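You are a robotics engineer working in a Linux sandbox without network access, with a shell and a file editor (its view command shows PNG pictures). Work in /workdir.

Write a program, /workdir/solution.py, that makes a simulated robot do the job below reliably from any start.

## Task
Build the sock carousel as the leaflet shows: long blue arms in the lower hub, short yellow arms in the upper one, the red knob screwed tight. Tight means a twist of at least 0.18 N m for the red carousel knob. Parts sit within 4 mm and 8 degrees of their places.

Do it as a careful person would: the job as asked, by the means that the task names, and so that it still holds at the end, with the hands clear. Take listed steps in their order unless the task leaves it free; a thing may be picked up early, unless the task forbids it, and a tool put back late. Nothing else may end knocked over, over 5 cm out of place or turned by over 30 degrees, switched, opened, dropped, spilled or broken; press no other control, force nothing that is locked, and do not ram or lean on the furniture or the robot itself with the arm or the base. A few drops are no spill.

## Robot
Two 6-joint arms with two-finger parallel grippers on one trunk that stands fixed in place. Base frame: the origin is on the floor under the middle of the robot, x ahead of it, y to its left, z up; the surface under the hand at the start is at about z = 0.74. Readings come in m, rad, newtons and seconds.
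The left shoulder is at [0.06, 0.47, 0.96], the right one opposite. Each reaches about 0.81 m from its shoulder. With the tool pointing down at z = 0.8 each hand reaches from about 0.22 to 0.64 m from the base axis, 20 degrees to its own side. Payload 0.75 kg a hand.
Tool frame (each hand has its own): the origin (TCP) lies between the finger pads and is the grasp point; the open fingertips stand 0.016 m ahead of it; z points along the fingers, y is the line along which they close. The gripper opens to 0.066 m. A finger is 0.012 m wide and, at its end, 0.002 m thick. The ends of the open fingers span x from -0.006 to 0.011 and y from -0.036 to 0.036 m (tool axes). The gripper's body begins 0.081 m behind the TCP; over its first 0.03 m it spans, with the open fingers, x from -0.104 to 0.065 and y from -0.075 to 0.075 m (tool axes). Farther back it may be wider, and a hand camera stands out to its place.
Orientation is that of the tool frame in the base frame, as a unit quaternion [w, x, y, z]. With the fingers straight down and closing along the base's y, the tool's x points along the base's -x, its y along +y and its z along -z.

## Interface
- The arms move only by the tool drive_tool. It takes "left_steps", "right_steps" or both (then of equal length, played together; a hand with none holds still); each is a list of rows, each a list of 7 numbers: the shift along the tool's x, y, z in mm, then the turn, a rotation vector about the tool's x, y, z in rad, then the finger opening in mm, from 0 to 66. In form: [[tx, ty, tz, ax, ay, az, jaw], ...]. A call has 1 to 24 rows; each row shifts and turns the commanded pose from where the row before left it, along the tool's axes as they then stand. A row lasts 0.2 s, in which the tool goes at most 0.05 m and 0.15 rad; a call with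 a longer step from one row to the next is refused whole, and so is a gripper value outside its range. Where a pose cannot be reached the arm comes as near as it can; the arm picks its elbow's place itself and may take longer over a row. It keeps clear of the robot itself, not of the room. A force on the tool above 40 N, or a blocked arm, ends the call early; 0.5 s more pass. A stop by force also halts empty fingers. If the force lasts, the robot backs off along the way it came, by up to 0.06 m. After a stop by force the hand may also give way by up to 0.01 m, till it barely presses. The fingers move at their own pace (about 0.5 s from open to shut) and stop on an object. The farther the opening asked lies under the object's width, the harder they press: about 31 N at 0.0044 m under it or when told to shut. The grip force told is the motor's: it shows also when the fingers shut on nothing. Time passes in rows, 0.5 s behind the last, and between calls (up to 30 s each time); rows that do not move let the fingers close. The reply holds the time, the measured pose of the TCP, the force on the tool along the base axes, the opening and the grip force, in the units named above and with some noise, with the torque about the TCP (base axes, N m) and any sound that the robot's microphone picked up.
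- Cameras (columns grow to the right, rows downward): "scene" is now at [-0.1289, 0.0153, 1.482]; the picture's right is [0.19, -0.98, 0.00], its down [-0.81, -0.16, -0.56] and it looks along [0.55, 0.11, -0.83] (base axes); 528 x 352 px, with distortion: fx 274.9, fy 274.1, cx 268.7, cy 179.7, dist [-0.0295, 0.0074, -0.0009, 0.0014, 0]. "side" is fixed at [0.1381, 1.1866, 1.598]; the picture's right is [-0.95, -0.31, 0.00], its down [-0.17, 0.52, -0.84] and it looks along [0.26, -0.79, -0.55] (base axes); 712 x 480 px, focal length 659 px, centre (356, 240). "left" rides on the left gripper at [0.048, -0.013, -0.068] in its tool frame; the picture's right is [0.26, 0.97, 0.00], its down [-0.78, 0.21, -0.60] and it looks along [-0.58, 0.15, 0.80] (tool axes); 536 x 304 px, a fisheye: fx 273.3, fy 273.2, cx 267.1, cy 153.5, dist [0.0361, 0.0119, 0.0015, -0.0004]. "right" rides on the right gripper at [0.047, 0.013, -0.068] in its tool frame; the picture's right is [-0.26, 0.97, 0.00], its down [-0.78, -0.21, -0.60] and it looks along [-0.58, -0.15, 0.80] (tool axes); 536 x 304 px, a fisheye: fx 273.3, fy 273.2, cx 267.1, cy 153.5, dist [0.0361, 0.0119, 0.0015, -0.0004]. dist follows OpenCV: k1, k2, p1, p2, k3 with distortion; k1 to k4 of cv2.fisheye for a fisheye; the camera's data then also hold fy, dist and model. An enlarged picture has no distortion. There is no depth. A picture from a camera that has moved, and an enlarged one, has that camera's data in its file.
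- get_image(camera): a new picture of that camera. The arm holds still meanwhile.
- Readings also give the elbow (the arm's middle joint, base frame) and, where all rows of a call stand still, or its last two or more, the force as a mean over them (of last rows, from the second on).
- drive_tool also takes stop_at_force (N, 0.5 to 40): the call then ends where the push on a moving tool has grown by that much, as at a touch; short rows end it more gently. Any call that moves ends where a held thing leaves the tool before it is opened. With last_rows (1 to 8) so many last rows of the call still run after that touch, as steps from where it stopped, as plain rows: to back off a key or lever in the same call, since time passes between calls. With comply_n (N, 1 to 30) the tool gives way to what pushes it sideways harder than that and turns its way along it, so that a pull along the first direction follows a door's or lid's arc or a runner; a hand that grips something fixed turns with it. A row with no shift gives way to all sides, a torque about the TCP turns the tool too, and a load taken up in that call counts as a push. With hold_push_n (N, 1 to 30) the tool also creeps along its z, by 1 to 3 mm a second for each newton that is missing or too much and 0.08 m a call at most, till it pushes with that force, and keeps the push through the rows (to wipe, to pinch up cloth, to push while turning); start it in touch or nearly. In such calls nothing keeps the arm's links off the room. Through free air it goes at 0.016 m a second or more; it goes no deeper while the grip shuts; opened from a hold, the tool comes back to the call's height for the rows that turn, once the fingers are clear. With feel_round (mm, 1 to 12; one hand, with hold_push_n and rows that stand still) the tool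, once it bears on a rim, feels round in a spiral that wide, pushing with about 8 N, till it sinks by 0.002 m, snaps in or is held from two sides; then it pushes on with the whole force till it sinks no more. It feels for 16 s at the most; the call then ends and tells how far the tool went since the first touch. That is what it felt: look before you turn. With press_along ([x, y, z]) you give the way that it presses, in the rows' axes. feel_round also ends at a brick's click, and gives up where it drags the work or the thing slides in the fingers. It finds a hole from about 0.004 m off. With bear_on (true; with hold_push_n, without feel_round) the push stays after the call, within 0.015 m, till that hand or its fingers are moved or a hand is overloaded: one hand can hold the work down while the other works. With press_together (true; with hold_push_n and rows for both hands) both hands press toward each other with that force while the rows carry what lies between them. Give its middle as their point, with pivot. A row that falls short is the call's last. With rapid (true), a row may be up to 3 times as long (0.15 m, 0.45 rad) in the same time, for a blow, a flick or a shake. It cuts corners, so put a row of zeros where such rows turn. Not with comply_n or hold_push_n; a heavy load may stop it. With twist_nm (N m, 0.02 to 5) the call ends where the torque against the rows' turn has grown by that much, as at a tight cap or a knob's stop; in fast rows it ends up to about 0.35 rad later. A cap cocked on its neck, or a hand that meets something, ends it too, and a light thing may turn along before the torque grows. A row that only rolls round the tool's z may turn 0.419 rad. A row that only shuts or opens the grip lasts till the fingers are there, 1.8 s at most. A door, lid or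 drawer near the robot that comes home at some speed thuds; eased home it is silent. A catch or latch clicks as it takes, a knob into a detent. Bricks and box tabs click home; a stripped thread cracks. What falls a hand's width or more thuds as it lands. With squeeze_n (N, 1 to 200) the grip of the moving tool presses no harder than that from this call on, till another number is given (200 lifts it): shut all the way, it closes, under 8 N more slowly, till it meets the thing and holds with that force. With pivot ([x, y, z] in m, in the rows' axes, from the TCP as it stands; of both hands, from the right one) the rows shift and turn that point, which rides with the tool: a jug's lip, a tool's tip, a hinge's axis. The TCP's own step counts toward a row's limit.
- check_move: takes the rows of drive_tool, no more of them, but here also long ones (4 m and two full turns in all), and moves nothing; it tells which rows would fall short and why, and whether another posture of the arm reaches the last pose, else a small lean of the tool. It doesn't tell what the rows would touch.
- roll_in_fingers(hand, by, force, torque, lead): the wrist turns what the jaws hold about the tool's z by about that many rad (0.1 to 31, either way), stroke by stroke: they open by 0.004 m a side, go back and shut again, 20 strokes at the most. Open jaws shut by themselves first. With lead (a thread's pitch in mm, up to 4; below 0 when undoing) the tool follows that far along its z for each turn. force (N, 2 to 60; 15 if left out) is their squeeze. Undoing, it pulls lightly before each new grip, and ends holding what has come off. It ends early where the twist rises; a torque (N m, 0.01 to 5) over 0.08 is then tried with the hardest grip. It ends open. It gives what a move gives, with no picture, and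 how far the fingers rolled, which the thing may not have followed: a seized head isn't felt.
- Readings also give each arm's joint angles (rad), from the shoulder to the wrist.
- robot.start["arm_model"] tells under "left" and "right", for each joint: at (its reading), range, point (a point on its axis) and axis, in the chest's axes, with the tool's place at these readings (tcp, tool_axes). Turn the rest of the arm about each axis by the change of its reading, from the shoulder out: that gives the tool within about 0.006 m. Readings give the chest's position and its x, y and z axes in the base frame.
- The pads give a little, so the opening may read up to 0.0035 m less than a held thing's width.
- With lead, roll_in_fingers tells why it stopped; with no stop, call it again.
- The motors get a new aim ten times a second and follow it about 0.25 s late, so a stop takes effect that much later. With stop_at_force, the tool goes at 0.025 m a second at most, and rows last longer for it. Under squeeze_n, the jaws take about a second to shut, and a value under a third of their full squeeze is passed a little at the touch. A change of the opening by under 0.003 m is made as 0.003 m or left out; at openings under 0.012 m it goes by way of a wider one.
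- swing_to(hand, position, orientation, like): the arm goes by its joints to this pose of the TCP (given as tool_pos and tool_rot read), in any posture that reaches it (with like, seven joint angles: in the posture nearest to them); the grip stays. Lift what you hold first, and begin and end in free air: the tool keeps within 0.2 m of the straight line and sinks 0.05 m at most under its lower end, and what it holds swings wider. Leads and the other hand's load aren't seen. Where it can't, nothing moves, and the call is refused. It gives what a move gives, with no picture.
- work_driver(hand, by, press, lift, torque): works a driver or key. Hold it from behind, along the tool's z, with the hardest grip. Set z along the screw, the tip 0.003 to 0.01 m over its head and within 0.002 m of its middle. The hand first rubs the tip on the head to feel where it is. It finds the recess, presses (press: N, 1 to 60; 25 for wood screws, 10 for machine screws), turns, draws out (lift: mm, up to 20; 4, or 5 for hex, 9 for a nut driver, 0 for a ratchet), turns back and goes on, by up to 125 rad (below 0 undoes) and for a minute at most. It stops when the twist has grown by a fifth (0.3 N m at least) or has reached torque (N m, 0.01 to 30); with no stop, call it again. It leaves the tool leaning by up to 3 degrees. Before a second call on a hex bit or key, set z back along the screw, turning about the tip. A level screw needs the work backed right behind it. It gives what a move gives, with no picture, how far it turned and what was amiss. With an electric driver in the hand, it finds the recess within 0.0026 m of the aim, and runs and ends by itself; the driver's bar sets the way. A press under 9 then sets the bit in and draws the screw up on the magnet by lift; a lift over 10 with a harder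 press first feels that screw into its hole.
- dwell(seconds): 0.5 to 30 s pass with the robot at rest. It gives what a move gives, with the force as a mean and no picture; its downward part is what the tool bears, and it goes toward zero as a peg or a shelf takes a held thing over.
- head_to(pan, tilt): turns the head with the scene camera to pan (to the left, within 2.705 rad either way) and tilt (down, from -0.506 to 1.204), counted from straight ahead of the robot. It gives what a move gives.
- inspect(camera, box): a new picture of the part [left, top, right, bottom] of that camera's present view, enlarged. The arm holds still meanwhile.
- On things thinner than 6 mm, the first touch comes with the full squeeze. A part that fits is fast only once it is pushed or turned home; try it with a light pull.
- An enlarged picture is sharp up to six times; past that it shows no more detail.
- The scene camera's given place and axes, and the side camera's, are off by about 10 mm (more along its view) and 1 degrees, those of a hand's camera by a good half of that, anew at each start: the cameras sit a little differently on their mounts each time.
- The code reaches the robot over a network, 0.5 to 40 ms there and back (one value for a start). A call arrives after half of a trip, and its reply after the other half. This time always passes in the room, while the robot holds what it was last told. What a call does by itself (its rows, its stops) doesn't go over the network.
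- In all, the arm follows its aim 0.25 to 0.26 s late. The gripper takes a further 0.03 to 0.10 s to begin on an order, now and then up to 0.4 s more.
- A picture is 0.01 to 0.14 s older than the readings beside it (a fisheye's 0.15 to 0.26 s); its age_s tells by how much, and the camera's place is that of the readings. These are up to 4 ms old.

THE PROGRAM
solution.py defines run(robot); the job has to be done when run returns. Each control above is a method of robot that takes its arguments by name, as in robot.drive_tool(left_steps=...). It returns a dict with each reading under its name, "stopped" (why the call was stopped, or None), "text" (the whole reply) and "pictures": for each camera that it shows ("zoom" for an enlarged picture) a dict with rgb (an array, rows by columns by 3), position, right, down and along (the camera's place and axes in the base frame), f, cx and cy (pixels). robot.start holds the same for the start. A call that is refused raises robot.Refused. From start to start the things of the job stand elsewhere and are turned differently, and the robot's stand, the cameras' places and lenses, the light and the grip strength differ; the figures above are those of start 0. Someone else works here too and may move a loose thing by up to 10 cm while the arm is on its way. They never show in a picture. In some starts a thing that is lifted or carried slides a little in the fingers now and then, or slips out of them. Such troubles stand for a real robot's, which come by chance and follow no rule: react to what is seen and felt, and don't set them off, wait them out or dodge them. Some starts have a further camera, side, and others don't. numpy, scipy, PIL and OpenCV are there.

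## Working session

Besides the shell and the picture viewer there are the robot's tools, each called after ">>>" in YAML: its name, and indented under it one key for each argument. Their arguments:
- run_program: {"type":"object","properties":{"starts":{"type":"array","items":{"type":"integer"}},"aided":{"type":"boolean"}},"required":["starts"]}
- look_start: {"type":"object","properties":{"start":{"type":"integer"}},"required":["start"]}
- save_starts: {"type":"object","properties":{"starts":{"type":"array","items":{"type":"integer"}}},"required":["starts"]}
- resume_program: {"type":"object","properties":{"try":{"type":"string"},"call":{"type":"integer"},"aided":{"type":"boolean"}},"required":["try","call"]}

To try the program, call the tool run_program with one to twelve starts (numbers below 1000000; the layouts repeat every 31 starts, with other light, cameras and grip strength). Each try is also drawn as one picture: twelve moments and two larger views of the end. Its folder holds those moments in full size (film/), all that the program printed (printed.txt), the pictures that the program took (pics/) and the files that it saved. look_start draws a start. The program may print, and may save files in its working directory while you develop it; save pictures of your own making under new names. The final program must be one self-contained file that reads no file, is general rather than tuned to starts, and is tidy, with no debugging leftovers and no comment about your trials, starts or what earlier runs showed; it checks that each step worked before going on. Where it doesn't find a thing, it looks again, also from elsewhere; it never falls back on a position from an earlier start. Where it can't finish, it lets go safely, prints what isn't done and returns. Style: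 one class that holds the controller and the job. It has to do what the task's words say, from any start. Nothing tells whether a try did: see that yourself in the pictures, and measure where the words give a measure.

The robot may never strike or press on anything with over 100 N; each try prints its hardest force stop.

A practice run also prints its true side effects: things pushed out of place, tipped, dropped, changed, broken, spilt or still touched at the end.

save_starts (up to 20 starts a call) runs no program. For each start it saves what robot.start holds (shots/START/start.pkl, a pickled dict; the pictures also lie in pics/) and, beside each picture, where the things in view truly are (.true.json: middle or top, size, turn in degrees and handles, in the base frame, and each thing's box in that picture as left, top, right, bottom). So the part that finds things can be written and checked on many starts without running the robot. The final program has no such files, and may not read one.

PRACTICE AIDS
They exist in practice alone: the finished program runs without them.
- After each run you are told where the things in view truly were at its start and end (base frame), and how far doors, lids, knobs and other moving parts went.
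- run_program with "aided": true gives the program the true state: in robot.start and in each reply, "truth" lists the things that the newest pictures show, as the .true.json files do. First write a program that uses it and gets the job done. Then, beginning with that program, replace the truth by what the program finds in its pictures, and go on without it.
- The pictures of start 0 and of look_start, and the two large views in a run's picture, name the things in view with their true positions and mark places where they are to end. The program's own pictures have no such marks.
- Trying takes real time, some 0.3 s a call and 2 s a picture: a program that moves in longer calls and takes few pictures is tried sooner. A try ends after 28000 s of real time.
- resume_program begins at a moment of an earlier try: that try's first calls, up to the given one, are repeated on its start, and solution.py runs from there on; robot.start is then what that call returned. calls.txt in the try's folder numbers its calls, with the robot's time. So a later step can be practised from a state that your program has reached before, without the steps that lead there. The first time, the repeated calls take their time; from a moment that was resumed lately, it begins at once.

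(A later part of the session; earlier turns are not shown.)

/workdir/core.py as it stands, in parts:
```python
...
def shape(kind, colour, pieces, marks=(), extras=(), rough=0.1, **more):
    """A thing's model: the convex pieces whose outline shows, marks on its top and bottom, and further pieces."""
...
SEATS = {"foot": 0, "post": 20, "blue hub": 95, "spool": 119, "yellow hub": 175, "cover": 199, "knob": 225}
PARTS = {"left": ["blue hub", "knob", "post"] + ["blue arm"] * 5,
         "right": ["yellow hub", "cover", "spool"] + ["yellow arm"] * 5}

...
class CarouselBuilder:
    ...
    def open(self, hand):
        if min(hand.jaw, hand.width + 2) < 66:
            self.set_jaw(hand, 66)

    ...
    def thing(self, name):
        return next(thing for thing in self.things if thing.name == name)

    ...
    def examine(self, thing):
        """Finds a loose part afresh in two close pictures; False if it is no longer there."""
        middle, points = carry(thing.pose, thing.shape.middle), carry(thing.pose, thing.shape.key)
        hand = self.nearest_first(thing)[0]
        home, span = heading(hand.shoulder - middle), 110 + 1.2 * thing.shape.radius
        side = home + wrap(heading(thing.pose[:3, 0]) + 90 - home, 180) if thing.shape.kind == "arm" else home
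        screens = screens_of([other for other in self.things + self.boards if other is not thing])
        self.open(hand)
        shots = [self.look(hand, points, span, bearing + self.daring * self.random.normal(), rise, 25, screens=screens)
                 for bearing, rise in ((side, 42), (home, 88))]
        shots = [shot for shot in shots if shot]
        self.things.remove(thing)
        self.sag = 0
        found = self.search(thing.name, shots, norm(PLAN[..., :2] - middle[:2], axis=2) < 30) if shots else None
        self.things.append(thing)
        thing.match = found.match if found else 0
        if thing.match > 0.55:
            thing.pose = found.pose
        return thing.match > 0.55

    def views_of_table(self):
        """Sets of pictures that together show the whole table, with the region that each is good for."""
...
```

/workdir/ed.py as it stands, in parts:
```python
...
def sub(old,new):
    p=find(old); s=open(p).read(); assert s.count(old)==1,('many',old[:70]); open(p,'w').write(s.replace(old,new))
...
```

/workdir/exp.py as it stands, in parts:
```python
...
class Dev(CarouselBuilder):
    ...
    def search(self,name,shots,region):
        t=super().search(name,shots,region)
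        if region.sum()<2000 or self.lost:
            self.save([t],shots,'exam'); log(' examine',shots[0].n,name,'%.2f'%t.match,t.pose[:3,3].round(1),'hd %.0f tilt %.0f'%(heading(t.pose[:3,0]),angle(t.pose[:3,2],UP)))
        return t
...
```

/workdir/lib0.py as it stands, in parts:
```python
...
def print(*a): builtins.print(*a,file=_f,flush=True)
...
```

```bash
cd /workdir && grep -E "PRINT|FAILED|DONE|HELDUP|NOROOM|STOP|leant|thud" runs/029*/log.txt | cut -c1-220; cat src/30_vision.py
```

```text
runs/029_start77/log.txt:PRINT Setback: the yellow arm does not go in. ['add_arm', 'insert', 'enter']
runs/029_start77/log.txt:PRINT Setback: the knob cannot be handed over. ['set_knob', 'onto_rod', 'fetch', 'hand_over', 'meeting', 'meeting', 'meeting']
runs/029_start77/log.txt:PRINT Setback: the knob cannot be handed over. ['set_knob', 'onto_rod', 'fetch', 'hand_over', 'meeting', 'meeting', 'meeting']
runs/029_start77/log.txt:STOP drive_tool stopped in row 12 (right hand): the torque grew by the amount asked; the commanded pose is now the measured one
runs/029_start77/log.txt:DONE
runs/029_start78/log.txt:NOROOM left
runs/029_start78/log.txt:NOROOM left
runs/029_start78/log.txt:PRINT Setback: the blue arm does not go in. ['add_arm', 'insert', 'enter']
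runs/029_start78/log.txt:STOP drive_tool stopped in row 12 (left hand): the torque grew by the amount asked; the commanded pose is now the measured one
runs/029_start78/log.txt:DONE
runs/029_start79/log.txt:PRINT Setback: the blue arm is not where it was. ['set_foot', 'make_room', 'examine_or_miss', 'miss']
runs/029_start79/log.txt:PRINT Setback: the yellow arm does not go in. ['add_arm', 'insert', 'enter']
runs/029_start79/log.txt:STOP drive_tool stopped in row 13 (left hand): the torque grew by the amount asked; the commanded pose is now the measured one
runs/029_start79/log.txt:DONE
runs/029_start81/log.txt:NOROOM right
runs/029_start81/log.txt:PRINT Setback: the yellow arm does not go in. ['add_arm', 'insert', 'enter']
runs/029_start81/log.txt:STOP drive_tool stopped in row 12 (left hand): the torque grew by the amount asked; the commanded pose is now the measured one
runs/029_start81/log.txt:DONE
runs/029_start82/log.txt:HELDUP left
runs/029_start82/log.txt:HELDUP left
runs/029_start82/log.txt:PRINT Setback: the post was missed. ['add_round', 'onto_rod', 'fetch', 'pick_up', 'take']
runs/029_start82/log.txt:PRINT Setback: the post cannot be taken. ['add_round', 'onto_rod', 'fetch', 'move_aside', 'pick_up']
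runs/029_start82/log.txt:STOP drive_tool stopped in row 3 (left hand): the force on the tool passed its limit at 52 N (the readings are from after the stop); the commanded pose is now the measured one
runs/029_start82/log.txt:PRINT Setback: stopped in row 3 (left hand): the force on the tool passed its limit at 52 N (the readings are from after the stop); the commanded pose is now the measured one. ['add_round', 'onto
runs/029_start82/log.txt:PRINT Setback: the post cannot be taken. ['add_round', 'onto_rod', 'fetch', 'move_aside', 'pick_up']
runs/029_start82/log.txt:PRINT Setback: the post cannot be taken. ['add_round', 'onto_rod', 'fetch', 'move_aside', 'pick_up']
runs/029_start82/log.txt:FAILED Traceback (most recent call last):
runs/029_start83/log.txt:PRINT Setback: a straight move is out of reach. ['add_arm', 'insert', 'enter', 'align', 'glide']
runs/029_start83/log.txt:PRINT Setback: the spool is not where it was. ['add_round', 'onto_rod', 'fetch', 'examine_or_miss', 'miss']
runs/029_start83/log.txt:STOP drive_tool stopped in row 12 (right hand): the torque grew by the amount asked; the commanded pose is now the measured one
runs/029_start83/log.txt:DONE
runs/029_start85/log.txt:PRINT Setback: the yellow arm was missed. ['add_arm', 'fetch', 'hand_over', 'take']
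runs/029_start85/log.txt:STOP drive_tool stopped in row 12 (left hand): the torque grew by the amount asked; the commanded pose is now the measured one
runs/029_start85/log.txt:DONE
runs/029_start87/log.txt:PRINT Setback: the blue arm does not go in. ['add_arm', 'insert', 'enter']
runs/029_start87/log.txt:PRINT Setback: the yellow arm was missed. ['add_arm', 'fetch', 'pick_up', 'take']
runs/029_start87/log.txt:PRINT Setback: the yellow arm was missed. ['add_arm', 'fetch', 'pick_up', 'take']
runs/029_start87/log.txt:HELDUP right
runs/029_start87/log.txt:HELDUP right
runs/029_start87/log.txt:PRINT Setback: the yellow arm was missed. ['add_arm', 'fetch', 'pick_up', 'take']
runs/029_start87/log.txt:PRINT Setback: the yellow arm cannot be taken. ['add_arm', 'fetch', 'move_aside', 'pick_up']
runs/029_start87/log.txt:PRINT Setback: the yellow arm cannot be taken. ['add_arm', 'fetch', 'move_aside', 'pick_up']
runs/029_start87/log.txt:PRINT Setback: the yellow arm cannot be taken. ['add_arm', 'fetch', 'move_aside', 'pick_up']
runs/029_start87/log.txt:PRINT Setback: the yellow arm cannot be taken. ['add_arm', 'fetch', 'move_aside', 'pick_up']
runs/029_start87/log.txt:FAILED Traceback (most recent call last):
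runs/029_start88/log.txt:PRINT Setback: a straight move is out of reach. ['add_arm', 'insert', 'enter', 'lift_clear', 'glide']
runs/029_start88/log.txt:STOP drive_tool stopped in row 12 (left hand): the torque grew by the amount asked; the commanded pose is now the measured one
runs/029_start88/log.txt:DONE


# ---------------------------------------------------------------------------- pictures

def shot_from(picture, pose):
    rgb = picture["rgb"].astype(np.float32)
    logs = np.log(cv2.GaussianBlur(rgb, (0, 0), 0.8) + 6)
    return Record(rgb=rgb, logs=logs, f=picture["f"], centre=np.array([picture["cx"], picture["cy"]]) - 0.5,
                  size=np.array(rgb.shape[1::-1]), pose=pose, layers={}, screens=[], doubt=(0.6, 0.15))


def camera_pose(picture):
    axes = np.transpose([picture["right"], picture["down"], picture["along"]])
    return frame(np.array(picture["position"]) * 1000, Rotation.from_matrix(axes).as_matrix())


def layer(shot, name, blur=0):
    """How far each pixel has a colour (0 to 1), is "tinted", "light" or "white", or its log colour (None)."""
    if (name, blur) not in shot.layers:
        if blur:
            image = cv2.GaussianBlur(layer(shot, name), (0, 0), blur)
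        elif name is None:
            image = shot.logs
        elif name == "light":
            image = shot.logs.mean(2)
        elif name == "white":
            image = shot.logs.min(2)
        elif name == "tinted":
            image = np.clip((np.ptp(shot.logs, axis=2) - 0.35) / 0.2, 0, 1)
        else:
            warmth = cv2.blur(np.clip(shot.logs[..., 0] - shot.logs[..., 2], 0, 0.7), (int(0.15 * shot.f),) * 2)
            sides = [shot.logs @ np.float32((a, b - a, -b)) + c * warmth + offset for a, b, c, offset in COLOURS[name]]
            image = np.clip(np.min(sides, 0) / 0.5, 0, 1)
        shot.layers[name, blur] = image
    return shot.layers[name, blur]


def pixels(shot, points):
    local = carry(inv(shot.pose), points)
    return local[..., :2] / np.maximum(local[..., 2:], 1) * shot.f + shot.centre


def inside(shot, spots, margin=4):
    return ((spots > margin) & (spots < shot.size - 1 - margin)).all(-1)


def sample(image, spots):
    spots = spots.astype(np.float32)
    return cv2.remap(image, spots[..., 0], spots[..., 1], cv2.INTER_LINEAR, borderMode=cv2.BORDER_REPLICATE)


def covered(eye, points, screens, colour=None):
    """Which points are hidden by screens, or stand before a screen of their own colour."""
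    hidden = np.zeros(len(points), bool)
    rays = (points - eye) / norm(points - eye, axis=1)[:, None]
    middles = np.reshape([pose[:3, :3] @ piece.middle + pose[:3, 3] - eye for pose, piece, _ in screens], (-1, 3))
    close = (middles @ rays.T) ** 2 > ((middles ** 2).sum(1) - [piece.radius ** 2 for _, piece, _ in screens])[:, None]
    for k in np.flatnonzero(close.any(1)):
        (pose, piece, tint), near = screens[k], close[k] & ~hidden
        hidden[near] = pierced(piece, (eye - pose[:3, 3]) @ pose[:3, :3], (points[near] - pose[:3, 3]) @ pose[:3, :3],
                               np.inf if colour and tint == colour else 0.998)
    return hidden


def screens_of(things):
    return [(thing.pose, piece, thing.shape.colour if k < thing.shape.shown else None)
            for thing in things for k, piece in enumerate(thing.shape.solids)]


def in_front(corners, relative, near=20):
    """The corners of a convex body in a pose relative to a camera, once its part behind a near plane is cut off."""
    depths = carry(relative, corners)[:, 2] - near
    front, back = depths >= 0, depths < 0
    share = depths[front, None] / (depths[front, None] - depths[back])
    cuts = corners[front, None] + share[..., None] * (corners[back] - corners[front, None])
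    return np.vstack([corners[front], cuts.reshape(-1, 3)])


def outline(thing, shot, others=(), pitch=6):
    """Points in a thing's frame on its visible edges, their outward normals in the picture, and their kinds."""
    model, eye = thing.shape, shot.pose[:3, 3]
    lines = [(piece.corners, "rim") for piece in model.solids[:model.shown]]
    local = carry(inv(thing.pose), eye)
    lines += [(corners, kind) for corners, kind in model.marks
              if (local[2] - corners[0, 2] if corners[0, 2] else -local[2]) > 0.12 * norm(local[:2])]
    found, relative = [np.zeros((0, 7))], inv(shot.pose) @ thing.pose
    for k, (corners, kind) in enumerate(lines):
        corners = in_front(corners, relative)
        if not len(corners):
            continue
        spots, depths = pixels(shot, carry(thing.pose, corners)), carry(relative, corners)[:, 2]
        first = cv2.convexHull(spots.astype(np.float32), returnPoints=False)[:, 0]
        second = np.roll(first, -1)
        sides = spots[second] - spots[first]
        lengths = norm(sides, axis=1) + 1e-9
        along = np.arange(pitch / 2, lengths.sum(), pitch)
        side = np.searchsorted(np.cumsum(lengths), along)
        rest, first, second = (np.cumsum(lengths)[side] - along) / lengths[side], first[side], second[side]
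        share = (1 - rest) * depths[first] / ((1 - rest) * depths[first] + rest * depths[second])
        points = corners[first] + share[:, None] * (corners[second] - corners[first])
        normals = (sides[:, ::-1] * (1, -1) / lengths[:, None])[side]
        found.append(np.c_[points, normals, np.full(len(side), EDGE_KINDS.index(kind)), np.full(len(side), k)])
    found = np.vstack(found)
    found = found[inside(shot, pixels(shot, carry(thing.pose, found[:, :3])))]
    world = carry(thing.pose, found[:, :3])
    depth = (world - eye) @ shot.pose[:3, 2]
    beside = world + found[:, 3:5] @ shot.pose[:3, :2].T * (2.5 * depth / shot.f)[:, None]
    beside += (eye - world) * (0.7 / depth)[:, None]
    screens, rim = screens_of([thing, *others]) + shot.screens, found[:, 5] == 0
    hidden = np.zeros(len(found), bool)
    hidden[rim] = covered(eye, beside[rim], screens, model.colour)
    hidden[~rim] = covered(eye, beside[~rim], screens)
    found = found[~hidden]
    return Record(points=found[:, :3], normals=found[:, 3:5], kinds=found[:, 5], line=found[:, 6])


def contrast(shot, colour, kinds, step, blur=0):
    """How well the step from outside to inside fits each edge point's kind, from -1 to 1."""
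    def of_kind(kind):
        if kind == "dark":
            return np.clip(-step(layer(shot, "light", blur)) / 0.6, -1, 1)
        if kind == "rim" and colour:
            return step(layer(shot, colour, blur))
        return np.minimum(norm(step(layer(shot, None, blur)), axis=-1) / 0.5, 1)

    return sum((kinds == k)[:, None] * of_kind(kind) for k, kind in enumerate(EDGE_KINDS) if k in kinds)


def find_edges(thing, shot, edge, reach):
    """The picture's edges within a reach of pixels across an outline, and their weights."""
    spots = pixels(shot, carry(thing.pose, edge.points))
    shifts = np.arange(-reach - 3, reach + 3.1, 0.5)
    probes = spots[:, None] + shifts[:, None] * edge.normals[:, None]

    def step(image):
        row = sample(image, probes)
        return (row[:, :-8] + row[:, 1:-7] + row[:, 2:-6] - row[:, 6:-2] - row[:, 7:-1] - row[:, 8:]) / 3

    fitting = np.maximum(contrast(shot, thing.shape.colour, edge.kinds, step) - 0.03, 0)
    strength = np.sqrt(fitting * norm(step(shot.rgb), axis=-1) / 150)
    shifts, each = shifts[4:-4], np.arange(len(spots))
    best = np.argmax((strength * np.exp(-0.5 * (shifts / reach) ** 2))[:, 1:-1], 1) + 1
    before, peak, after = strength[each, best - 1], strength[each, best], strength[each, best + 1]
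    shift = shifts[best] + np.clip(0.25 * (before - after) / np.minimum(before - 2 * peak + after, -1e-6), -0.5, 0.5)
    return spots + shift[:, None] * edge.normals, np.clip((peak - 0.03) / 0.15, 0, 1)


def edge_terms(thing, shot, edge, hits):
    """How far the outline lies from the found edges, and how it moves with the thing and with the camera."""
    relative = inv(shot.pose) @ thing.pose
    local = carry(relative, edge.points)
    miss = ((hits - local[:, :2] / local[:, 2:] * shot.f - shot.centre) * edge.normals).sum(1)
    slope = np.c_[edge.normals, -(edge.normals * local[:, :2]).sum(1) / local[:, 2]] * shot.f / local[:, 2:]
    own = slope @ relative[:3, :3]
    return miss, np.c_[own, np.cross(edge.points, own)], -np.c_[slope, np.cross(local, slope)]


def spread(millimetres, degrees, relative=np.eye(4)):
    """The covariance of a pose, from its doubts along the axes of a frame in which it is the relative pose."""
    lever = adjoint(relative) * np.r_[np.broadcast_to(millimetres, 3), np.radians(np.broadcast_to(degrees, 3))]
    return lever @ lever.T


def fit(things, doubts, shots, reaches=(12, 8, 5, 3, 2, 2)):
    """Moves the things, and the cameras within their doubts, till the outlines lie on the pictures' edges.

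    Sets the match of each thing and picture (the share of outline that was found); gives the poses' covariance.
    """
    bodies = [*things, *shots]
    priors = [body.pose for body in bodies]
    stiffness = inv(block_diag(*doubts, *(spread(*shot.doubt) for shot in shots)))
    for reach in reaches:
        pairs = []
        for (i, thing), (j, shot) in itertools.product(enumerate(things), enumerate(shots, len(things))):
            edge = outline(thing, shot, [other for other in things if other is not thing], 5 + reach / 2)
            rough = thing.shape.rough * shot.f / norm((thing.pose - shot.pose)[:3, 3])
            if len(edge.points):
                pairs.append((i, j, edge, rough, *find_edges(thing, shot, edge, reach + int(rough))))
        for _ in range(3):
            normal, tally = stiffness.copy(), np.zeros((len(bodies), 2))
            pull = stiffness @ np.concatenate([gap(body.pose, prior) for body, prior in zip(bodies, priors)])
            for i, j, edge, rough, hits, weights in pairs:
                miss, *slopes = edge_terms(bodies[i], bodies[j], edge, hits)
                tally[[i, j]] += (weights * (np.abs(miss) < 1.1 + rough)).sum(), len(miss)
                scale = np.hypot(0.4 * reach, rough)
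                weights = weights / (1 + (miss / scale) ** 2) ** 2 / (1.25 * scale) ** 2
                slopes, index = np.hstack(slopes), np.r_[6 * i:6 * i + 6, 6 * j:6 * j + 6]
                normal[np.ix_(index, index)] += slopes.T @ (slopes * weights[:, None])
                pull[index] += slopes.T @ (weights * miss)
            for body, step in zip(bodies, np.linalg.solve(normal, pull).reshape(-1, 6)):
                body.pose = nudge(body.pose, step)
    for body, (found, total) in zip(bodies, tally):
        body.match, body.score = found / max(total, 20), 2 * found - total
    return inv(normal)[:6 * len(things), :6 * len(things)]


def slide(thing, shots, shifts, grain, others=()):
    """For each shift of a thing, how well its outline then fits the pictures, seen at a grain in mm."""
    total, count = np.zeros(len(shifts)), np.zeros(len(shifts))
    for shot in shots:
        size = np.clip(grain * shot.f / norm(carry(thing.pose, thing.shape.middle) - shot.pose[:3, 3]), 1, 16)
        edge = outline(thing, shot, others, max(5, 2 * size))
        if not len(edge.points):
            continue
        spots = pixels(shot, carry(thing.pose, edge.points)[:, None] + shifts)
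        across = edge.normals[:, None] * max(size, 1.5)

        def step(image):
            return sample(image, spots - across) - sample(image, spots + across)

        seen = inside(shot, spots, 1)
        total += (contrast(shot, thing.shape.colour, edge.kinds, step, round(size / 2)) * seen).sum(0)
        count += (0.5 + 0.5 * seen).sum(0)
    return total / np.maximum(count, 10)


def turned(thing, turn):
    """The pose of a thing after a turn about the vertical through its middle."""
    middle = carry(thing.pose, thing.shape.middle)
    return at(*middle) @ rz(turn) @ at(*-middle) @ thing.pose


def best_move(thing, shots, shifts, turns=(0,), others=()):
    """The pose, of all with one of the shifts and turns, in which a thing fits the pictures best."""
    poses = [turned(thing, turn) for turn in turns]
    scores = np.array([slide(Record(shape=thing.shape, pose=pose), shots, shifts, 2, others) for pose in poses])
    scores -= 0.002 * norm(shifts, axis=1) + 0.001 * np.minimum(np.abs(turns), 9)[:, None]
    turn, shift = np.unravel_index(scores.argmax(), scores.shape)
    return at(*shifts[shift]) @ poses[turn]


def across(shot, thing, span):
    """Shifts of a thing square to the line of sight."""
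    return grid(span, 1.5) @ swing_onto(UP, carry(thing.pose, thing.shape.middle) - shot.pose[:3, 3])[:3, :3].T


def register(things, options, shots, span=12, tie=0.1):
    """Gives things that set of poses, and the cameras those shifts, with which they fit the pictures best.

    The things but the first may lie off their poses, at a cost for each mm.
    """
    results = []
    for poses in options:
        trial = [Record(shape=thing.shape, pose=pose) for thing, pose in zip(things, poses)]
        total, moves = -0.02 * norm(gap(things[0].pose, poses[0])[3:]), []
        for shot in shots:
            shifts = across(shot, trial[0], span)
            first, *rest = [slide(one, [shot], shifts, 2, [other for other in trial if other is not one]) for one in trial]
            costs = tie * cdist(shifts, shifts)
            scores = first + sum((score - costs).max(1) for score in rest) - 0.003 * norm(shifts, axis=1)
            total, moves = total + scores.max(), moves + [shifts[scores.argmax()]]
        results.append((total, poses, moves))
    _, poses, moves = max(results, key=lambda result: result[0])
    for thing, pose in zip(things, poses):
        thing.pose = pose
    for shot, move in zip(shots, moves):
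        shot.pose = at(*-move) @ shot.pose


def grid(span, pitch):
    steps = np.arange(-(span // pitch), span // pitch + 1) * pitch
    return block(steps, steps, (0,))


def boxes_over(spots, size, most, aspect):
    """Boxes within a picture of a size, at most about so many pixels high, that together hold the spots."""
    low, high = np.clip(spots.min(0), 0, size), np.clip(spots.max(0), 0, size)
    counts = np.maximum(np.ceil((high - low) / (aspect, 1) / most), 1).astype(int)
    half = np.clip((((high - low) / counts + 10) / (aspect, 1)).max(), 60, size[1]) / 2 * np.array([aspect, 1])
    middles = [np.clip(low + (high - low) * (np.array(k) + 0.5) / counts, half, size - half) for k in np.ndindex(*counts)]
    return [[int(value) for value in (*(middle - half), *(middle + half))] for middle in middles]
```

```bash
cd /workdir && export OMP_NUM_THREADS=1 && cat ed.py build.sh && (time python3 t28.py 029_start82 post all 2>&1 | tail -40); cat src/20_shapes.py
```

```text
import glob
def find(old):
    hits=[p for p in sorted(glob.glob('/workdir/src/*.py')) if old in open(p).read()]
    assert len(hits)==1,(hits,old[:70]); return hits[0]
def sub(old,new):
    p=find(old); s=open(p).read(); assert s.count(old)==1,('many',old[:70]); open(p,'w').write(s.replace(old,new))
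def cut(start,end,new):
    p=find(start); s=open(p).read(); i=s.index(start); j=s.index(end,i) if end else len(s); open(p,'w').write(s[:i]+new+s[j:])
#!/bin/sh
cd /workdir; cat src/*.py > core.py; python3 -c "import core"
[587. 325. 760.] [587. 326. 759.] tilt 89 match -0.27 score -3 merit -379
[621. 324. 764.] [622. 326. 760.] tilt 90 match -0.09 score -5 merit -285
[621. 324. 764.] [623. 326. 761.] tilt 93 match -0.07 score -10 merit -271
[600. 374. 786.] [600. 374. 785.] tilt 0 match -0.29 score -88 merit -395
[600. 374. 786.] [600. 375. 785.] tilt 2 match -0.26 score -80 merit -385
[595. 337. 782.] [594. 338. 782.] tilt 0 match -0.28 score -68 merit -384
[595. 337. 782.] [594. 337. 783.] tilt 1 match -0.32 score -87 merit -403
[601. 356. 782.] [600. 356. 782.] tilt 1 match -0.22 score -52 merit -353
[601. 356. 782.] [600. 355. 782.] tilt 2 match -0.21 score -52 merit -349
[458. 657. 756.] [458. 657. 756.] tilt 90 match 0.00 score -29 merit -29
[458. 657. 756.] [458. 657. 756.] tilt 90 match 0.00 score -29 merit -29
[557. 606. 756.] [558. 606. 755.] tilt 90 match 0.03 score -159 merit -159
[557. 606. 756.] [558. 605. 755.] tilt 90 match 0.04 score -155 merit -155
[777. 400. 756.] [776. 400. 759.] tilt 90 match 0.09 score -106 merit -106
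[777. 400. 756.] [776. 400. 753.] tilt 92 match 0.07 score -120 merit -120
[598. 369. 756.] [597. 367. 758.] tilt 90 match 0.00 score 10 merit -253
[598. 369. 756.] [598. 367. 758.] tilt 89 match 0.04 score 22 merit -239
[451. 290. 756.] [451. 289. 756.] tilt 90 match 0.11 score -67 merit -171
[451. 290. 756.] [451. 289. 756.] tilt 88 match 0.12 score -65 merit -163
[484. 426. 760.] [487. 428. 760.] tilt 90 match -0.55 score -51 merit -475
[484. 426. 760.] [488. 429. 760.] tilt 90 match -0.57 score -43 merit -467
[760. 514. 778.] [761. 516. 777.] tilt 0 match 0.07 score -183 merit -183
[760. 514. 778.] [760. 516. 775.] tilt 6 match 0.11 score -175 merit -175
[596. 383. 790.] [596. 383. 791.] tilt 0 match -0.30 score -112 merit -407
[596. 383. 790.] [596. 382. 791.] tilt 3 match -0.26 score -103 merit -389
[507. 518. 774.] [509. 518. 777.] tilt 0 match 0.65 score 56 merit 56
[507. 518. 774.] [509. 518. 777.] tilt 0 match 0.65 score 57 merit 57
[388. 341. 748.] [389. 342. 748.] tilt 90 match 0.09 score -187 merit -187
[388. 341. 748.] [389. 343. 746.] tilt 89 match 0.09 score -183 merit -183
[368. 382. 756.] [369. 386. 755.] tilt 90 match 0.32 score -84 merit -84
[368. 382. 756.] [369. 385. 755.] tilt 91 match 0.32 score -86 merit -86
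[611. 636. 756.] [609. 636. 756.] tilt 90 match 0.11 score -96 merit -96
[611. 636. 756.] [611. 634. 756.] tilt 89 match 0.09 score -104 merit -104
[585. 310. 756.] [585. 308. 753.] tilt 90 match -0.50 score -14 merit -455
[585. 310. 756.] [585. 308. 753.] tilt 91 match -0.47 score -11 merit -451
[589. 335. 764.] [587. 335. 770.] tilt 90 match -0.44 score -45 merit -415
[589. 335. 764.] [587. 335. 769.] tilt 87 match -0.50 score -73 merit -445
[475. 318. 756.] [474. 316. 751.] tilt 90 match -0.60 score -94 merit -498
[475. 318. 756.] [475. 316. 750.] tilt 91 match -0.59 score -90 merit -494
[509.24 518.19 739.59] 0.6517268596811497


# ---------------------------------------------------------------------------- shapes

def ring(radius, z, sides=40):
    turns = np.arange(sides) * 2 * np.pi / sides
    return np.c_[radius * np.cos(turns), radius * np.sin(turns), np.full(sides, z)]


def lathe(*profile):
    return np.vstack([ring(radius, z) for radius, z in profile])


def block(xs, ys, zs):
    return np.array(list(itertools.product(xs, ys, zs)), float)


def solid(corners):
    """A convex body: its corners, its faces as half-spaces and a ball round it."""
    hull = ConvexHull(corners)
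    faces = hull.equations[np.unique(hull.equations.round(3), axis=0, return_index=True)[1]]
    middle = (corners.min(0) + corners.max(0)) / 2
    return Record(corners=corners, faces=faces, middle=middle, radius=norm(corners - middle, axis=1).max(),
                  low=corners.min(0), high=corners.max(0), triangles=corners[hull.simplices])


def skin(solids, pitch=4.0):
    """Points about a pitch apart on the surfaces of convex bodies."""
    points = []
    for triangle in np.vstack([piece.triangles for piece in solids]):
        n = int(norm(triangle - np.roll(triangle, 1, 0), axis=1).max() / pitch * 1.5) + 1
        i, j = np.nonzero(np.add.outer(np.arange(n + 1), np.arange(n + 1)) <= n)
        points.append(np.c_[i, j, n - i - j] @ triangle / n)
    points = np.vstack(points)
    points = points[np.argsort(-norm(points - points.mean(0), axis=1))]
    return points[np.unique((points / pitch).round(), axis=0, return_index=True)[1]]


def shape(kind, colour, pieces, marks=(), extras=(), rough=0.1, **more):
    """A thing's model: the convex pieces whose outline shows, marks on its top and bottom, and further pieces."""
    solids = [solid(corners) for corners in (*pieces, *extras)]
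    corners = np.vstack([piece.corners for piece in solids])
    middle = (corners.min(0) + corners.max(0)) / 2
    return Record(kind=kind, colour=colour, shown=len(pieces), solids=solids, marks=list(marks), corners=corners,
                  points=skin(solids), key=skin(solids[:len(pieces)], 12), middle=middle, radius=norm(corners - middle, axis=1).max(),
                  height=corners[:, 2].max(), rough=rough, **more)


def pierced(piece, eye, points, reach):
    """Which rays from the eye through the points meet a convex body within a share of their length."""
    start = piece.faces[:, :3] @ eye + piece.faces[:, 3]
    rate = (points - eye) @ piece.faces[:, :3].T
    cross = -start / np.where(np.abs(rate) < 1e-9, 1e-9, rate)
    enter, leave = np.where(rate < 0, cross, 0).max(1), np.where(rate >= 0, cross, np.inf).min(1)
    return enter < np.minimum(leave, reach)


def distance(piece, points, limit):
    """About how far the nearest point lies outside a convex body, up to a limit."""
    near = points[((points > piece.low - limit) & (points < piece.high + limit)).all(1)]
    if not len(near):
        return limit
    return min(limit, (near @ piece.faces[:, :3].T + piece.faces[:, 3]).max(1).min())
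real	0m9.762s
user	0m9.560s
sys	0m0.304s
```

View /workdir/v/a.png

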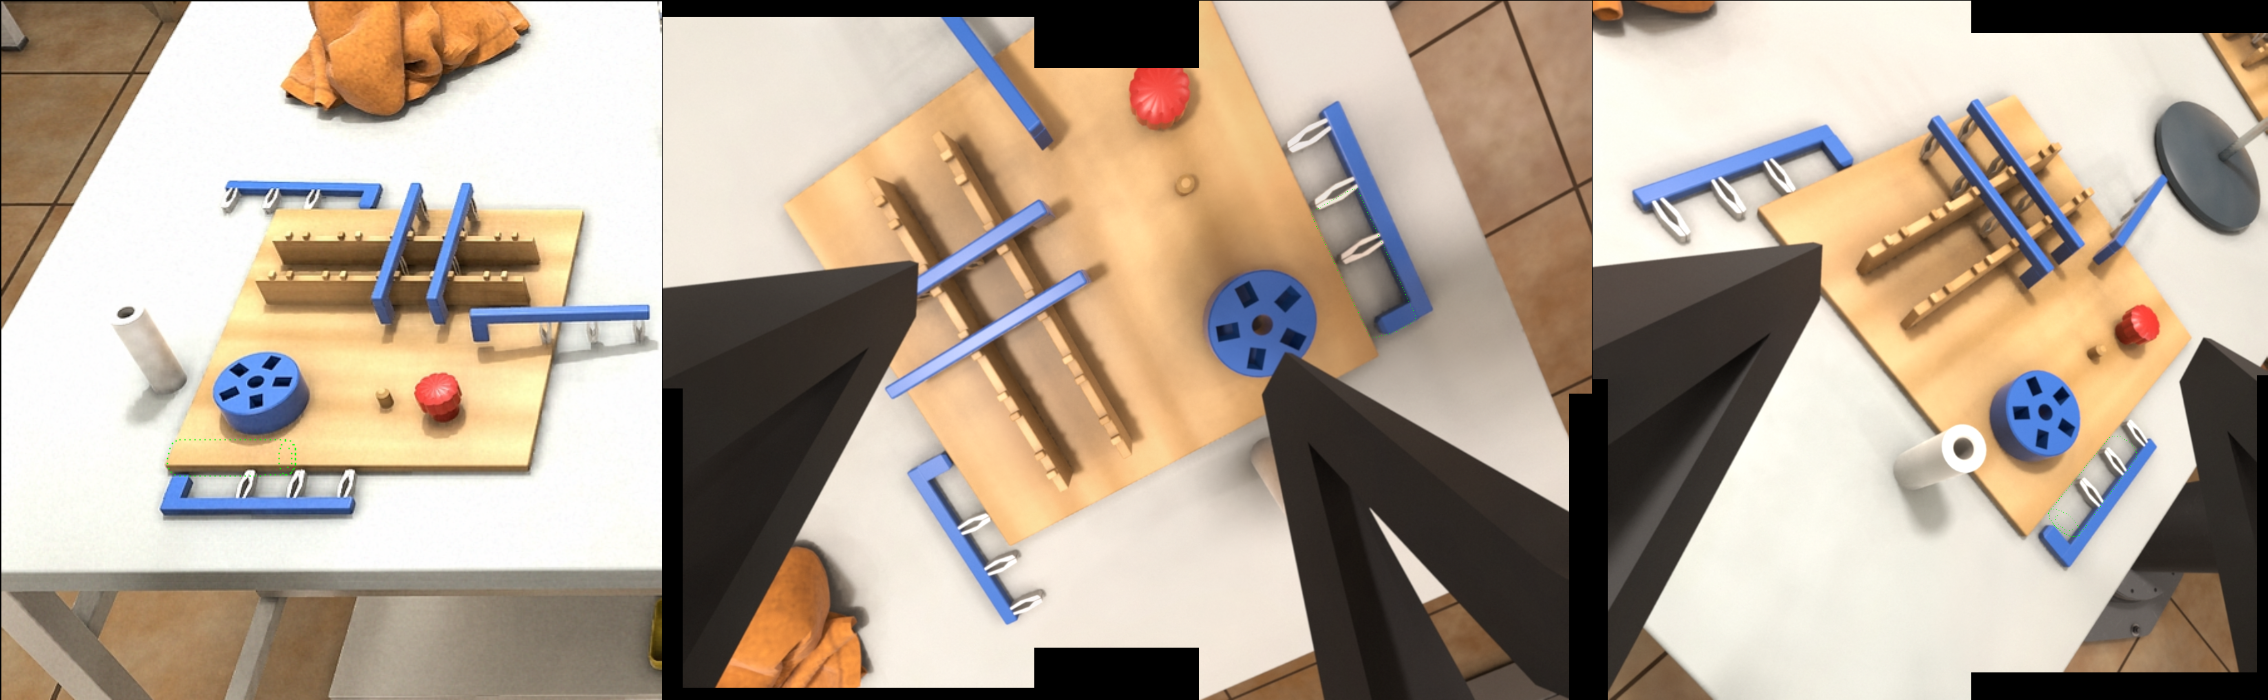

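```bash
cd /workdir && python3 - <<'E'
from ed import *
sub('''PARTS = {"left": ["blue hub", "knob", "post"] + ["blue arm"] * 5,
         "right": ["yellow hub", "cover", "spool"] + ["yellow arm"] * 5}''','''PARTS = {"left": ["blue hub", "knob", *["blue arm"] * 5, "post"], "right": ["yellow hub", "cover", *["yellow arm"] * 5, "spool"]}''')
sub('''        thing.match = found.match if found else 0
        if thing.match > 0.55:
            thing.pose = found.pose
        return thing.match > 0.55
''','''        thing.match = found.match if found else 0
        there = thing.match > max(0.55, 0 if thing.shape.colour else 0.75 - self.daring / 100)
        if there:
            thing.pose = found.pose
        return there
''')
E
grep -E "examine [0-9]+ (spool|post)" runs/02[6-9]*/log.txt | awk '{print $1,$3,$4,$5,$(NF-1),$NF}' | awk '$4<0.86'; 
python3 - <<'E'
import re,glob,numpy as np
rows=[]
for f in sorted(glob.glob('/workdir/runs/029*/log.txt')):
    L=open(f).read().split('\n')
    for i,l in enumerate(L):
        m=re.search(r'creep.*ex ([\d.]+)',l)
        if m: rows.append((float(m.group(1)),f.split('/')[-2],i+1,l))
ex=np.array([r[0] for r in rows]); print(len(ex),np.percentile(ex,[50,90,95,99]))
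for r in sorted(rows,key=lambda r:-r[0])[:40]: print(r[1],r[2],r[3][:150])
E
```

```text
runs/027_start49/log.txt: 104 spool 0.83 tilt 0
runs/028_start64/log.txt: 31 post 0.82 tilt 0
runs/028_start71/log.txt: 107 spool 0.85 tilt 0
runs/029_start82/log.txt: 27 post 0.63 tilt 89
runs/029_start82/log.txt: 31 post 0.61 tilt 89
runs/029_start82/log.txt: 34 post 0.64 tilt 88
runs/029_start82/log.txt: 38 post 0.65 tilt 90
runs/029_start82/log.txt: 41 post 0.72 tilt 89
runs/029_start83/log.txt: 117 spool 0.14 tilt 108
runs/029_start83/log.txt: 122 spool 0.64 tilt 110
runs/029_start85/log.txt: 93 spool 0.83 tilt 0
2567 [ 1.1    3.6    5.8   15.136]
029_start83 121   creep [ -0.2   0.5 -15.5] cmd [  0.1   0.8 -15.4] -> [ 0.3  1.3 -1.8] F [6.3, -15.0, 8.9] ex 27.2
029_start83 114   creep [ -1.    1.  -15.5] cmd [ -3.2  -0.4 -15.5] -> [ -1.7   1.9 -12.4] F [5.2, -12.8, 14.1] ex 25.8
029_start83 120   creep [  0.    0.5 -15.5] cmd [ -0.8   2.2 -18.4] -> [-0.4  1.1 -2.9] F [6.2, -14.9, 7.2] ex 24.8
029_start83 119   creep [  0.2   0.1 -15.5] cmd [  0.2   0.1 -15.5] -> [-0.7  1.3 -6.4] F [4.9, -13.0, 8.0] ex 22.0
029_start83 122   creep [  0.2   0.6 -15.5] cmd [  0.4   0.9 -15.4] -> [ 3.5 -1.5  6.5] F [2.1, -9.5, 8.1] ex 21.9
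029_start77 611   creep [ 0.2 -1.3 -5. ] cmd [ -1.3  -1.5 -13.7] -> [-0.2 -0.1 -0.4] F [-5.6, 7.5, 16.2] ex 21.4
029_start83 125   creep [ 0.  0. -5.] cmd [ 0.1  0.1 -4.9] -> [-0.8  0.9 -4.9] F [-8.9, 9.6, 15.4] ex 20.8
029_start78 400   creep [ -0.1  -0.4 -14.8] cmd [  0.1  -0.5 -14.8] -> [-0.  -0.4 -2.7] F [5.0, 9.0, 8.0] ex 19.6
029_start77 610   creep [-0.2 -0.4 -5. ] cmd [-2.2 -1.7 -5. ] -> [-0.5 -0.1 -3.7] F [-4.7, 5.5, 14.3] ex 19.0
029_start83 161   creep [ -0.    0.4 -14. ] cmd [ -0.    0.4 -14. ] -> [-0.2  0.5 -3.9] F [6.1, -11.6, 8.5] ex 19.0
029_start78 401   creep [ -0.   -0.2 -14.8] cmd [ -0.   -0.2 -14.8] -> [-0.4  0.1  0.9] F [5.6, 7.4, 8.0] ex 18.9
029_start88 361   creep [ -0.6  -0.6 -14.7] cmd [ -3.    0.9 -14.7] -> [-0.8 -1.  -7.3] F [4.1, 6.3, 10.7] ex 18.7
029_start78 403   creep [ 0.  0. -5.] cmd [-2.   1.3 -5. ] -> [0.2 0.  0.9] F [4.2, 5.1, 6.6] ex 18.2
029_start83 166   creep [ 0.  0. -5.] cmd [-2.1 -1.3 -5. ] -> [ 0.1 -0.  -3. ] F [4.8, -10.9, 8.3] ex 17.7
029_start85 594   creep [ 0.   0.  -4.5] cmd [ -4.6  -0.8 -17.5] -> [-0.4  0.1 -4.1] F [-4.7, -4.0, 34.9] ex 17.6
029_start83 123   creep [  1.8  -0.8 -15.5] cmd [  2.5  -2.9 -12.6] -> [ 2.2 -1.1  3.6] F [-6.2, 5.2, 10.5] ex 17.4
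029_start78 399   creep [ -0.3  -0.5 -14.8] cmd [ -0.3  -0.5 -14.8] -> [-0.2 -0.8 -2.6] F [4.3, 7.4, 8.3] ex 17.2
029_start83 163   creep [  0.2  -0.3 -14. ] cmd [  0.2  -0.3 -14. ] -> [ 0.1  0.7 -3.1] F [3.4, -9.5, 6.8] ex 16.7
029_start77 609   creep [ 0.5 -0.6 -5. ] cmd [  1.3   0.4 -15.4] -> [-0.  -0.7  4.5] F [-4.7, 4.2, 11.6] ex 16.2
029_start85 337   creep [ -0.3  -0.4 -14.6] cmd [ -0.7  -0.1 -14.6] -> [-0.5 -0.2 -0.5] F [6.0, 8.5, 7.2] ex 16.2
029_start83 164   creep [  0.1   0.3 -14. ] cmd [  0.1   0.3 -14. ] -> [0.1 0.6 1.5] F [3.7, -10.0, 6.8] ex 15.8
029_start85 338   creep [ -0.2  -0.1 -14.6] cmd [ -0.4   0.  -14.6] -> [ 0.  -0.   0.3] F [6.1, 8.0, 5.8] ex 15.8
029_start85 336   creep [ -0.6  -0.5 -14.6] cmd [ -0.8  -0.4 -14.6] -> [-0.6 -0.9 -2.9] F [5.6, 6.2, 7.6] ex 15.7
029_start83 160   creep [  0.2  -0.1 -14. ] cmd [  0.2  -0.1 -14. ] -> [-0.1  0.8 -2.8] F [3.8, -9.3, 7.6] ex 15.6
029_start85 339   creep [  0.   -0.  -14.6] cmd [ -0.1   0.1 -14.6] -> [ 0.1  0.1 -0.4] F [3.6, 6.6, 7.0] ex 15.6
029_start83 118   creep [  0.1   0.3 -15.5] cmd [  0.1   0.3 -15.5] -> [ 0.4  0.2 -1.2] F [4.5, -11.0, 6.2] ex 15.4
029_start85 341   creep [ 0.  0. -5.] cmd [-0.1  0.1 -5. ] -> [-0.1 -0.1  1.3] F [2.9, 2.9, 5.7] ex 15.0
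029_start78 398   creep [ -0.3  -0.5 -14.8] cmd [  2.1  -2.1 -14.8] -> [-0.6 -1.1 -1.6] F [2.7, 5.8, 8.2] ex 14.9
029_start88 363   creep [ -0.1  -0.  -14.7] cmd [  0.1  -0.2 -14.7] -> [-0.3 -0.2 -2.2] F [3.2, 8.5, 8.0] ex 14.5
029_start83 117   creep [  0.1   0.3 -15.5] cmd [  0.1   0.3 -15.5] -> [0.1 0.7 0. ] F [4.5, -10.5, 6.4] ex 14.0
029_start88 365   creep [ 0.  0. -5.] cmd [ 0.1 -0.1 -5. ] -> [-0.   0.2  1.1] F [4.4, 7.3, 6.3] ex 13.9
029_start87 447   creep [ -0.2  -0.1 -15.1] cmd [ -0.7  -1.8 -19.4] -> [-0.7 -0.8 -5.7] F [1.7, 3.9, 7.0] ex 13.8
029_start77 608   creep [ 0.4  0.3 -5. ] cmd [ 0.4  0.3 -5. ] -> [ 0.1  0.6 -5. ] F [-3.1, 2.4, 13.5] ex 13.6
029_start78 397   creep [ -0.2  -0.1 -14.8] cmd [ -0.3  -0.2 -20.6] -> [-0.7 -1.  -4.3] F [2.0, 2.7, 6.6] ex 13.6
029_start82 46   creep [-2.5 -0.4 -6.9] cmd [-2.6 -2.1 -6.9] -> [-3.9 -0.2 -6. ] F [-4.8, 3.0, 35.1] ex 13.6
029_start77 150   creep [  0.1   0.1 -14.8] cmd [  2.6   1.7 -14.8] -> [-0.2 -0.2 -0.9] F [5.1, -5.1, 5.9] ex 13.5
029_start83 113   creep [ -0.4   0.6 -15.5] cmd [ -1.3   3.  -21.6] -> [-2.  2. -5.] F [3.1, -11.6, 9.6] ex 13.5
029_start83 162   creep [ -0.1   0.3 -14. ] cmd [ -0.1   0.3 -14. ] -> [ 0.5 -0.5  6. ] F [4.3, -12.3, 6.6] ex 13.5
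029_start83 116   creep [  0.3  -0.4 -15.5] cmd [  3.    1.3 -15.5] -> [0.3 0.6 0.2] F [4.3, -9.8, 7.0] ex 13.4
029_start77 149   creep [ -0.1   0.  -14.8] cmd [ -0.1   0.  -14.8] -> [ 0.1  0.2 -0.6] F [3.6, -4.7, 6.4] ex 13.3
```

```bash
cd /workdir && grep -n "examine 11[0-9] spool\|examine 12[0-9] spool" runs/029_start83/log.txt; sed -n 1,12p runs/029_start83/log.txt | cut -c1-700; awk 'NR>=325 && NR<=385' runs/029_start83/log.txt | grep -n -i "spool\|PRINT" | cut -c1-200; sed -n 38,62p runs/029_start82/log.txt | cut -c1-200
```

```text
450: examine 117 spool 0.14 [ 485.4 -521.7  772. ] hd 153 tilt 108
454: examine 122 spool 0.64 [ 404.5 -578.5  770.6] hd 120 tilt 110
455: examine 123 spool 0.88 [ 422.9 -604.7  737.4] hd 1 tilt 0
456: examine 125 spool 0.89 [ 422.9 -604.6  737.2] hd 1 tilt 0
STEP 0 finding the parts
rough [348.   -29.39 740.  ] foot e52 dy0 dt0 m0.85; blue hub e36 dy0 dt2 m0.98; knob m0.85; post e29 dy0 dt1 m0.92; blue arm e37 dy-0 dt5 m0.94; blue arm e25 dy-0 dt4 m0.94; blue arm e35 dy1 dt2 m0.95; blue arm e33 dy0 dt3 m0.95; blue arm e42 dy-2 dt3 m0.77; yellow hub e16 dy0 dt2 m1.00; cover e16 dy0 dt0 m1.00; spool e18 dy0 dt0 m0.90; yellow arm e20 dy1 dt3 m0.89; yellow arm e19 dy1 dt3 m0.90; yellow arm e20 dy1 dt3 m0.93; yellow arm e50 dy5 dt1 m1.00; yellow arm e20 dy1 dt-1 m0.94
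 locate 2 hub 0.95 235 [480.74 375.27 756.08] [-14.44  -6.41   7.86  -0.32   2.28   1.52]
 locate 3 hub 0.99 353 [485.63 370.54 755.36] [ 1.18 -6.73 -0.76  0.8   0.57 -0.08]
 locate 4 hub 0.91 288 [487.41 368.06 754.31] [-5.97 -3.64 -2.67 -1.12 -0.43 -0.34]
 locate 5 hub 0.93 280 [488.32 374.84 743.72] [-0.11 -0.04  0.11  0.08  0.29 -0.02]
 locate 6 hub 0.96 316 [487.79 375.51 743.9 ] [ 0.23  0.42 -0.07  0.38  0.21 -0.16]
 locate 7 hub 1.00 350 [487.02 375.49 742.47] [-0.17  0.37  0.19  0.14  0.01 -0.04]
 locate 8 foot 0.87 210 [435.15 -27.91 736.93] [-3.24  0.62 -1.96 -0.26  0.46 -0.02]
 locate 9 foot 0.90 111 [436.84 -29.02 734.31] [ 1.7  -1.14 -2.61 -0.13 -0.12  0.  ]
 locate 10 hub 0.99 250 [ 426.99 -323.95  761.58] [ 4.2   9.02 10.58  3.62 -0.33  0.11]
 locate 11 hub 1.00 365 [ 437.24 -338.51  759.13] [ -2.15 -17.81  -1.76  -1.91   1.73  -1.06]
31:PRINT Setback: a straight move is out of reach. ['add_arm', 'insert', 'enter', 'align', 'glide']
STEP 2 the post
 examine 27 post 0.63 [399.5 395.1 746.8] hd -20 tilt 89
plan post [400. 395. 747.] ('left', 'left', (60, 80, 11), (60, 80, 11), 'room 1.8 cost 29', array([  3.,  37., 110., -15.,  37., -74.])) 3.1s
 locate 29 post 0.79 80 [409.55 402.48 746.81] [ 0.28  9.89  7.54 -0.59  0.02 -0.01]
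  glide left [412. 466. 780.] miss [ 1.8  0.8 -0.7] [-0.1 -0.3  0.2] q [  4.  34. 107. -14.  42. -74.] F [-6.8, -0.6, 3.4] w 36.8
  creep [ 1.7  0.8 -5.7] cmd [ 1.9  0.7 -5.8] -> [-0.2  0.2  0.1] F [-6.7, -0.9, 3.1] ex 1.7
  creep [-0.2  0.2 -8.9] cmd [ -6.   -0.2 -11.2] -> [-0.7  0.1 -0.1] F [0.0, -1.1, 2.4] ex 0.9
  creep [-0.7  0.1 -8.1] cmd [-0.7  0.1 -8.1] -> [-2.5 -0.4 -5.9] F [-4.0, -0.2, 17.9] ex 6.6
  creep [-2.5 -0.4 -6.9] cmd [-2.6 -2.1 -6.9] -> [-3.9 -0.2 -6. ] F [-4.8, 3.0, 35.1] ex 13.6
HELDUP left
HELDUP left
  glide left [401. 459. 800.] miss [ 0.5 -0.3  1.8] [ 0.3  0.  -0. ] q [  3.  31. 109. -13.  44. -76.] F [5.8, 0.8, -4.3] w 36.8
PRINT Setback: the post was missed. ['add_round', 'onto_rod', 'fetch', 'pick_up', 'take']
 locate 30 foot 0.71 60 [431.5  104.35 740.22] [-0.05 -0.04  0.22  0.11  0.02 -0.  ]
 examine 31 post 0.61 [411.3 394.9 746.3] hd -87 tilt 89
plan post [411. 395. 746.] None 5.1s
PRINT Setback: the post cannot be taken. ['add_round', 'onto_rod', 'fetch', 'move_aside', 'pick_up']
 locate 33 foot 0.69 56 [431.62 104.37 740.15] [ 0.06 -0.02  0.15  0.11  0.01 -0.  ]
 examine 34 post 0.64 [410.4 378.5 748.8] hd -47 tilt 88
plan post [410. 378. 749.] ('left', 'left', (60, 90, 11), (60, 90, 11), 'room -1.1 cost 101', array([  -6.,   32.,  120.,   11.,   15., -105.])) 2.9s
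 locate 36 post 0.82 99 [410.23 383.25 748.76] [-0.13 -0.2   4.75 -0.65  0.02 -0.02]
  glide left [409. 445. 783.] miss [ 0.2  0.8 -1.8] [ 0.  -0.   0.1] q [  -6.   28.  120.    7.   20. -101.] F [1.8, -0.9, 3.2] w 43.8
  creep [ 0.2  0.8 -6.8] cmd [ 0.2  0.9 -6.9] -> [ 0.1 -0.9  1.5] F [1.4, -1.1, 3.3] ex 0.2
  creep [ 0.1 -0.9  0.5] cmd [ 4.4 -3.   2.8] -> [ 0.6 -0.4  0.3] F [-5.9, 2.1, 1.7] ex 0.6
  creep [ 0.6 -0.4 -7.7] cmd [ 2.  -0.8 -7.5] -> [ 0.   0.4 -1.1] F [-6.1, 2.7, 4.2] ex 1.2
```

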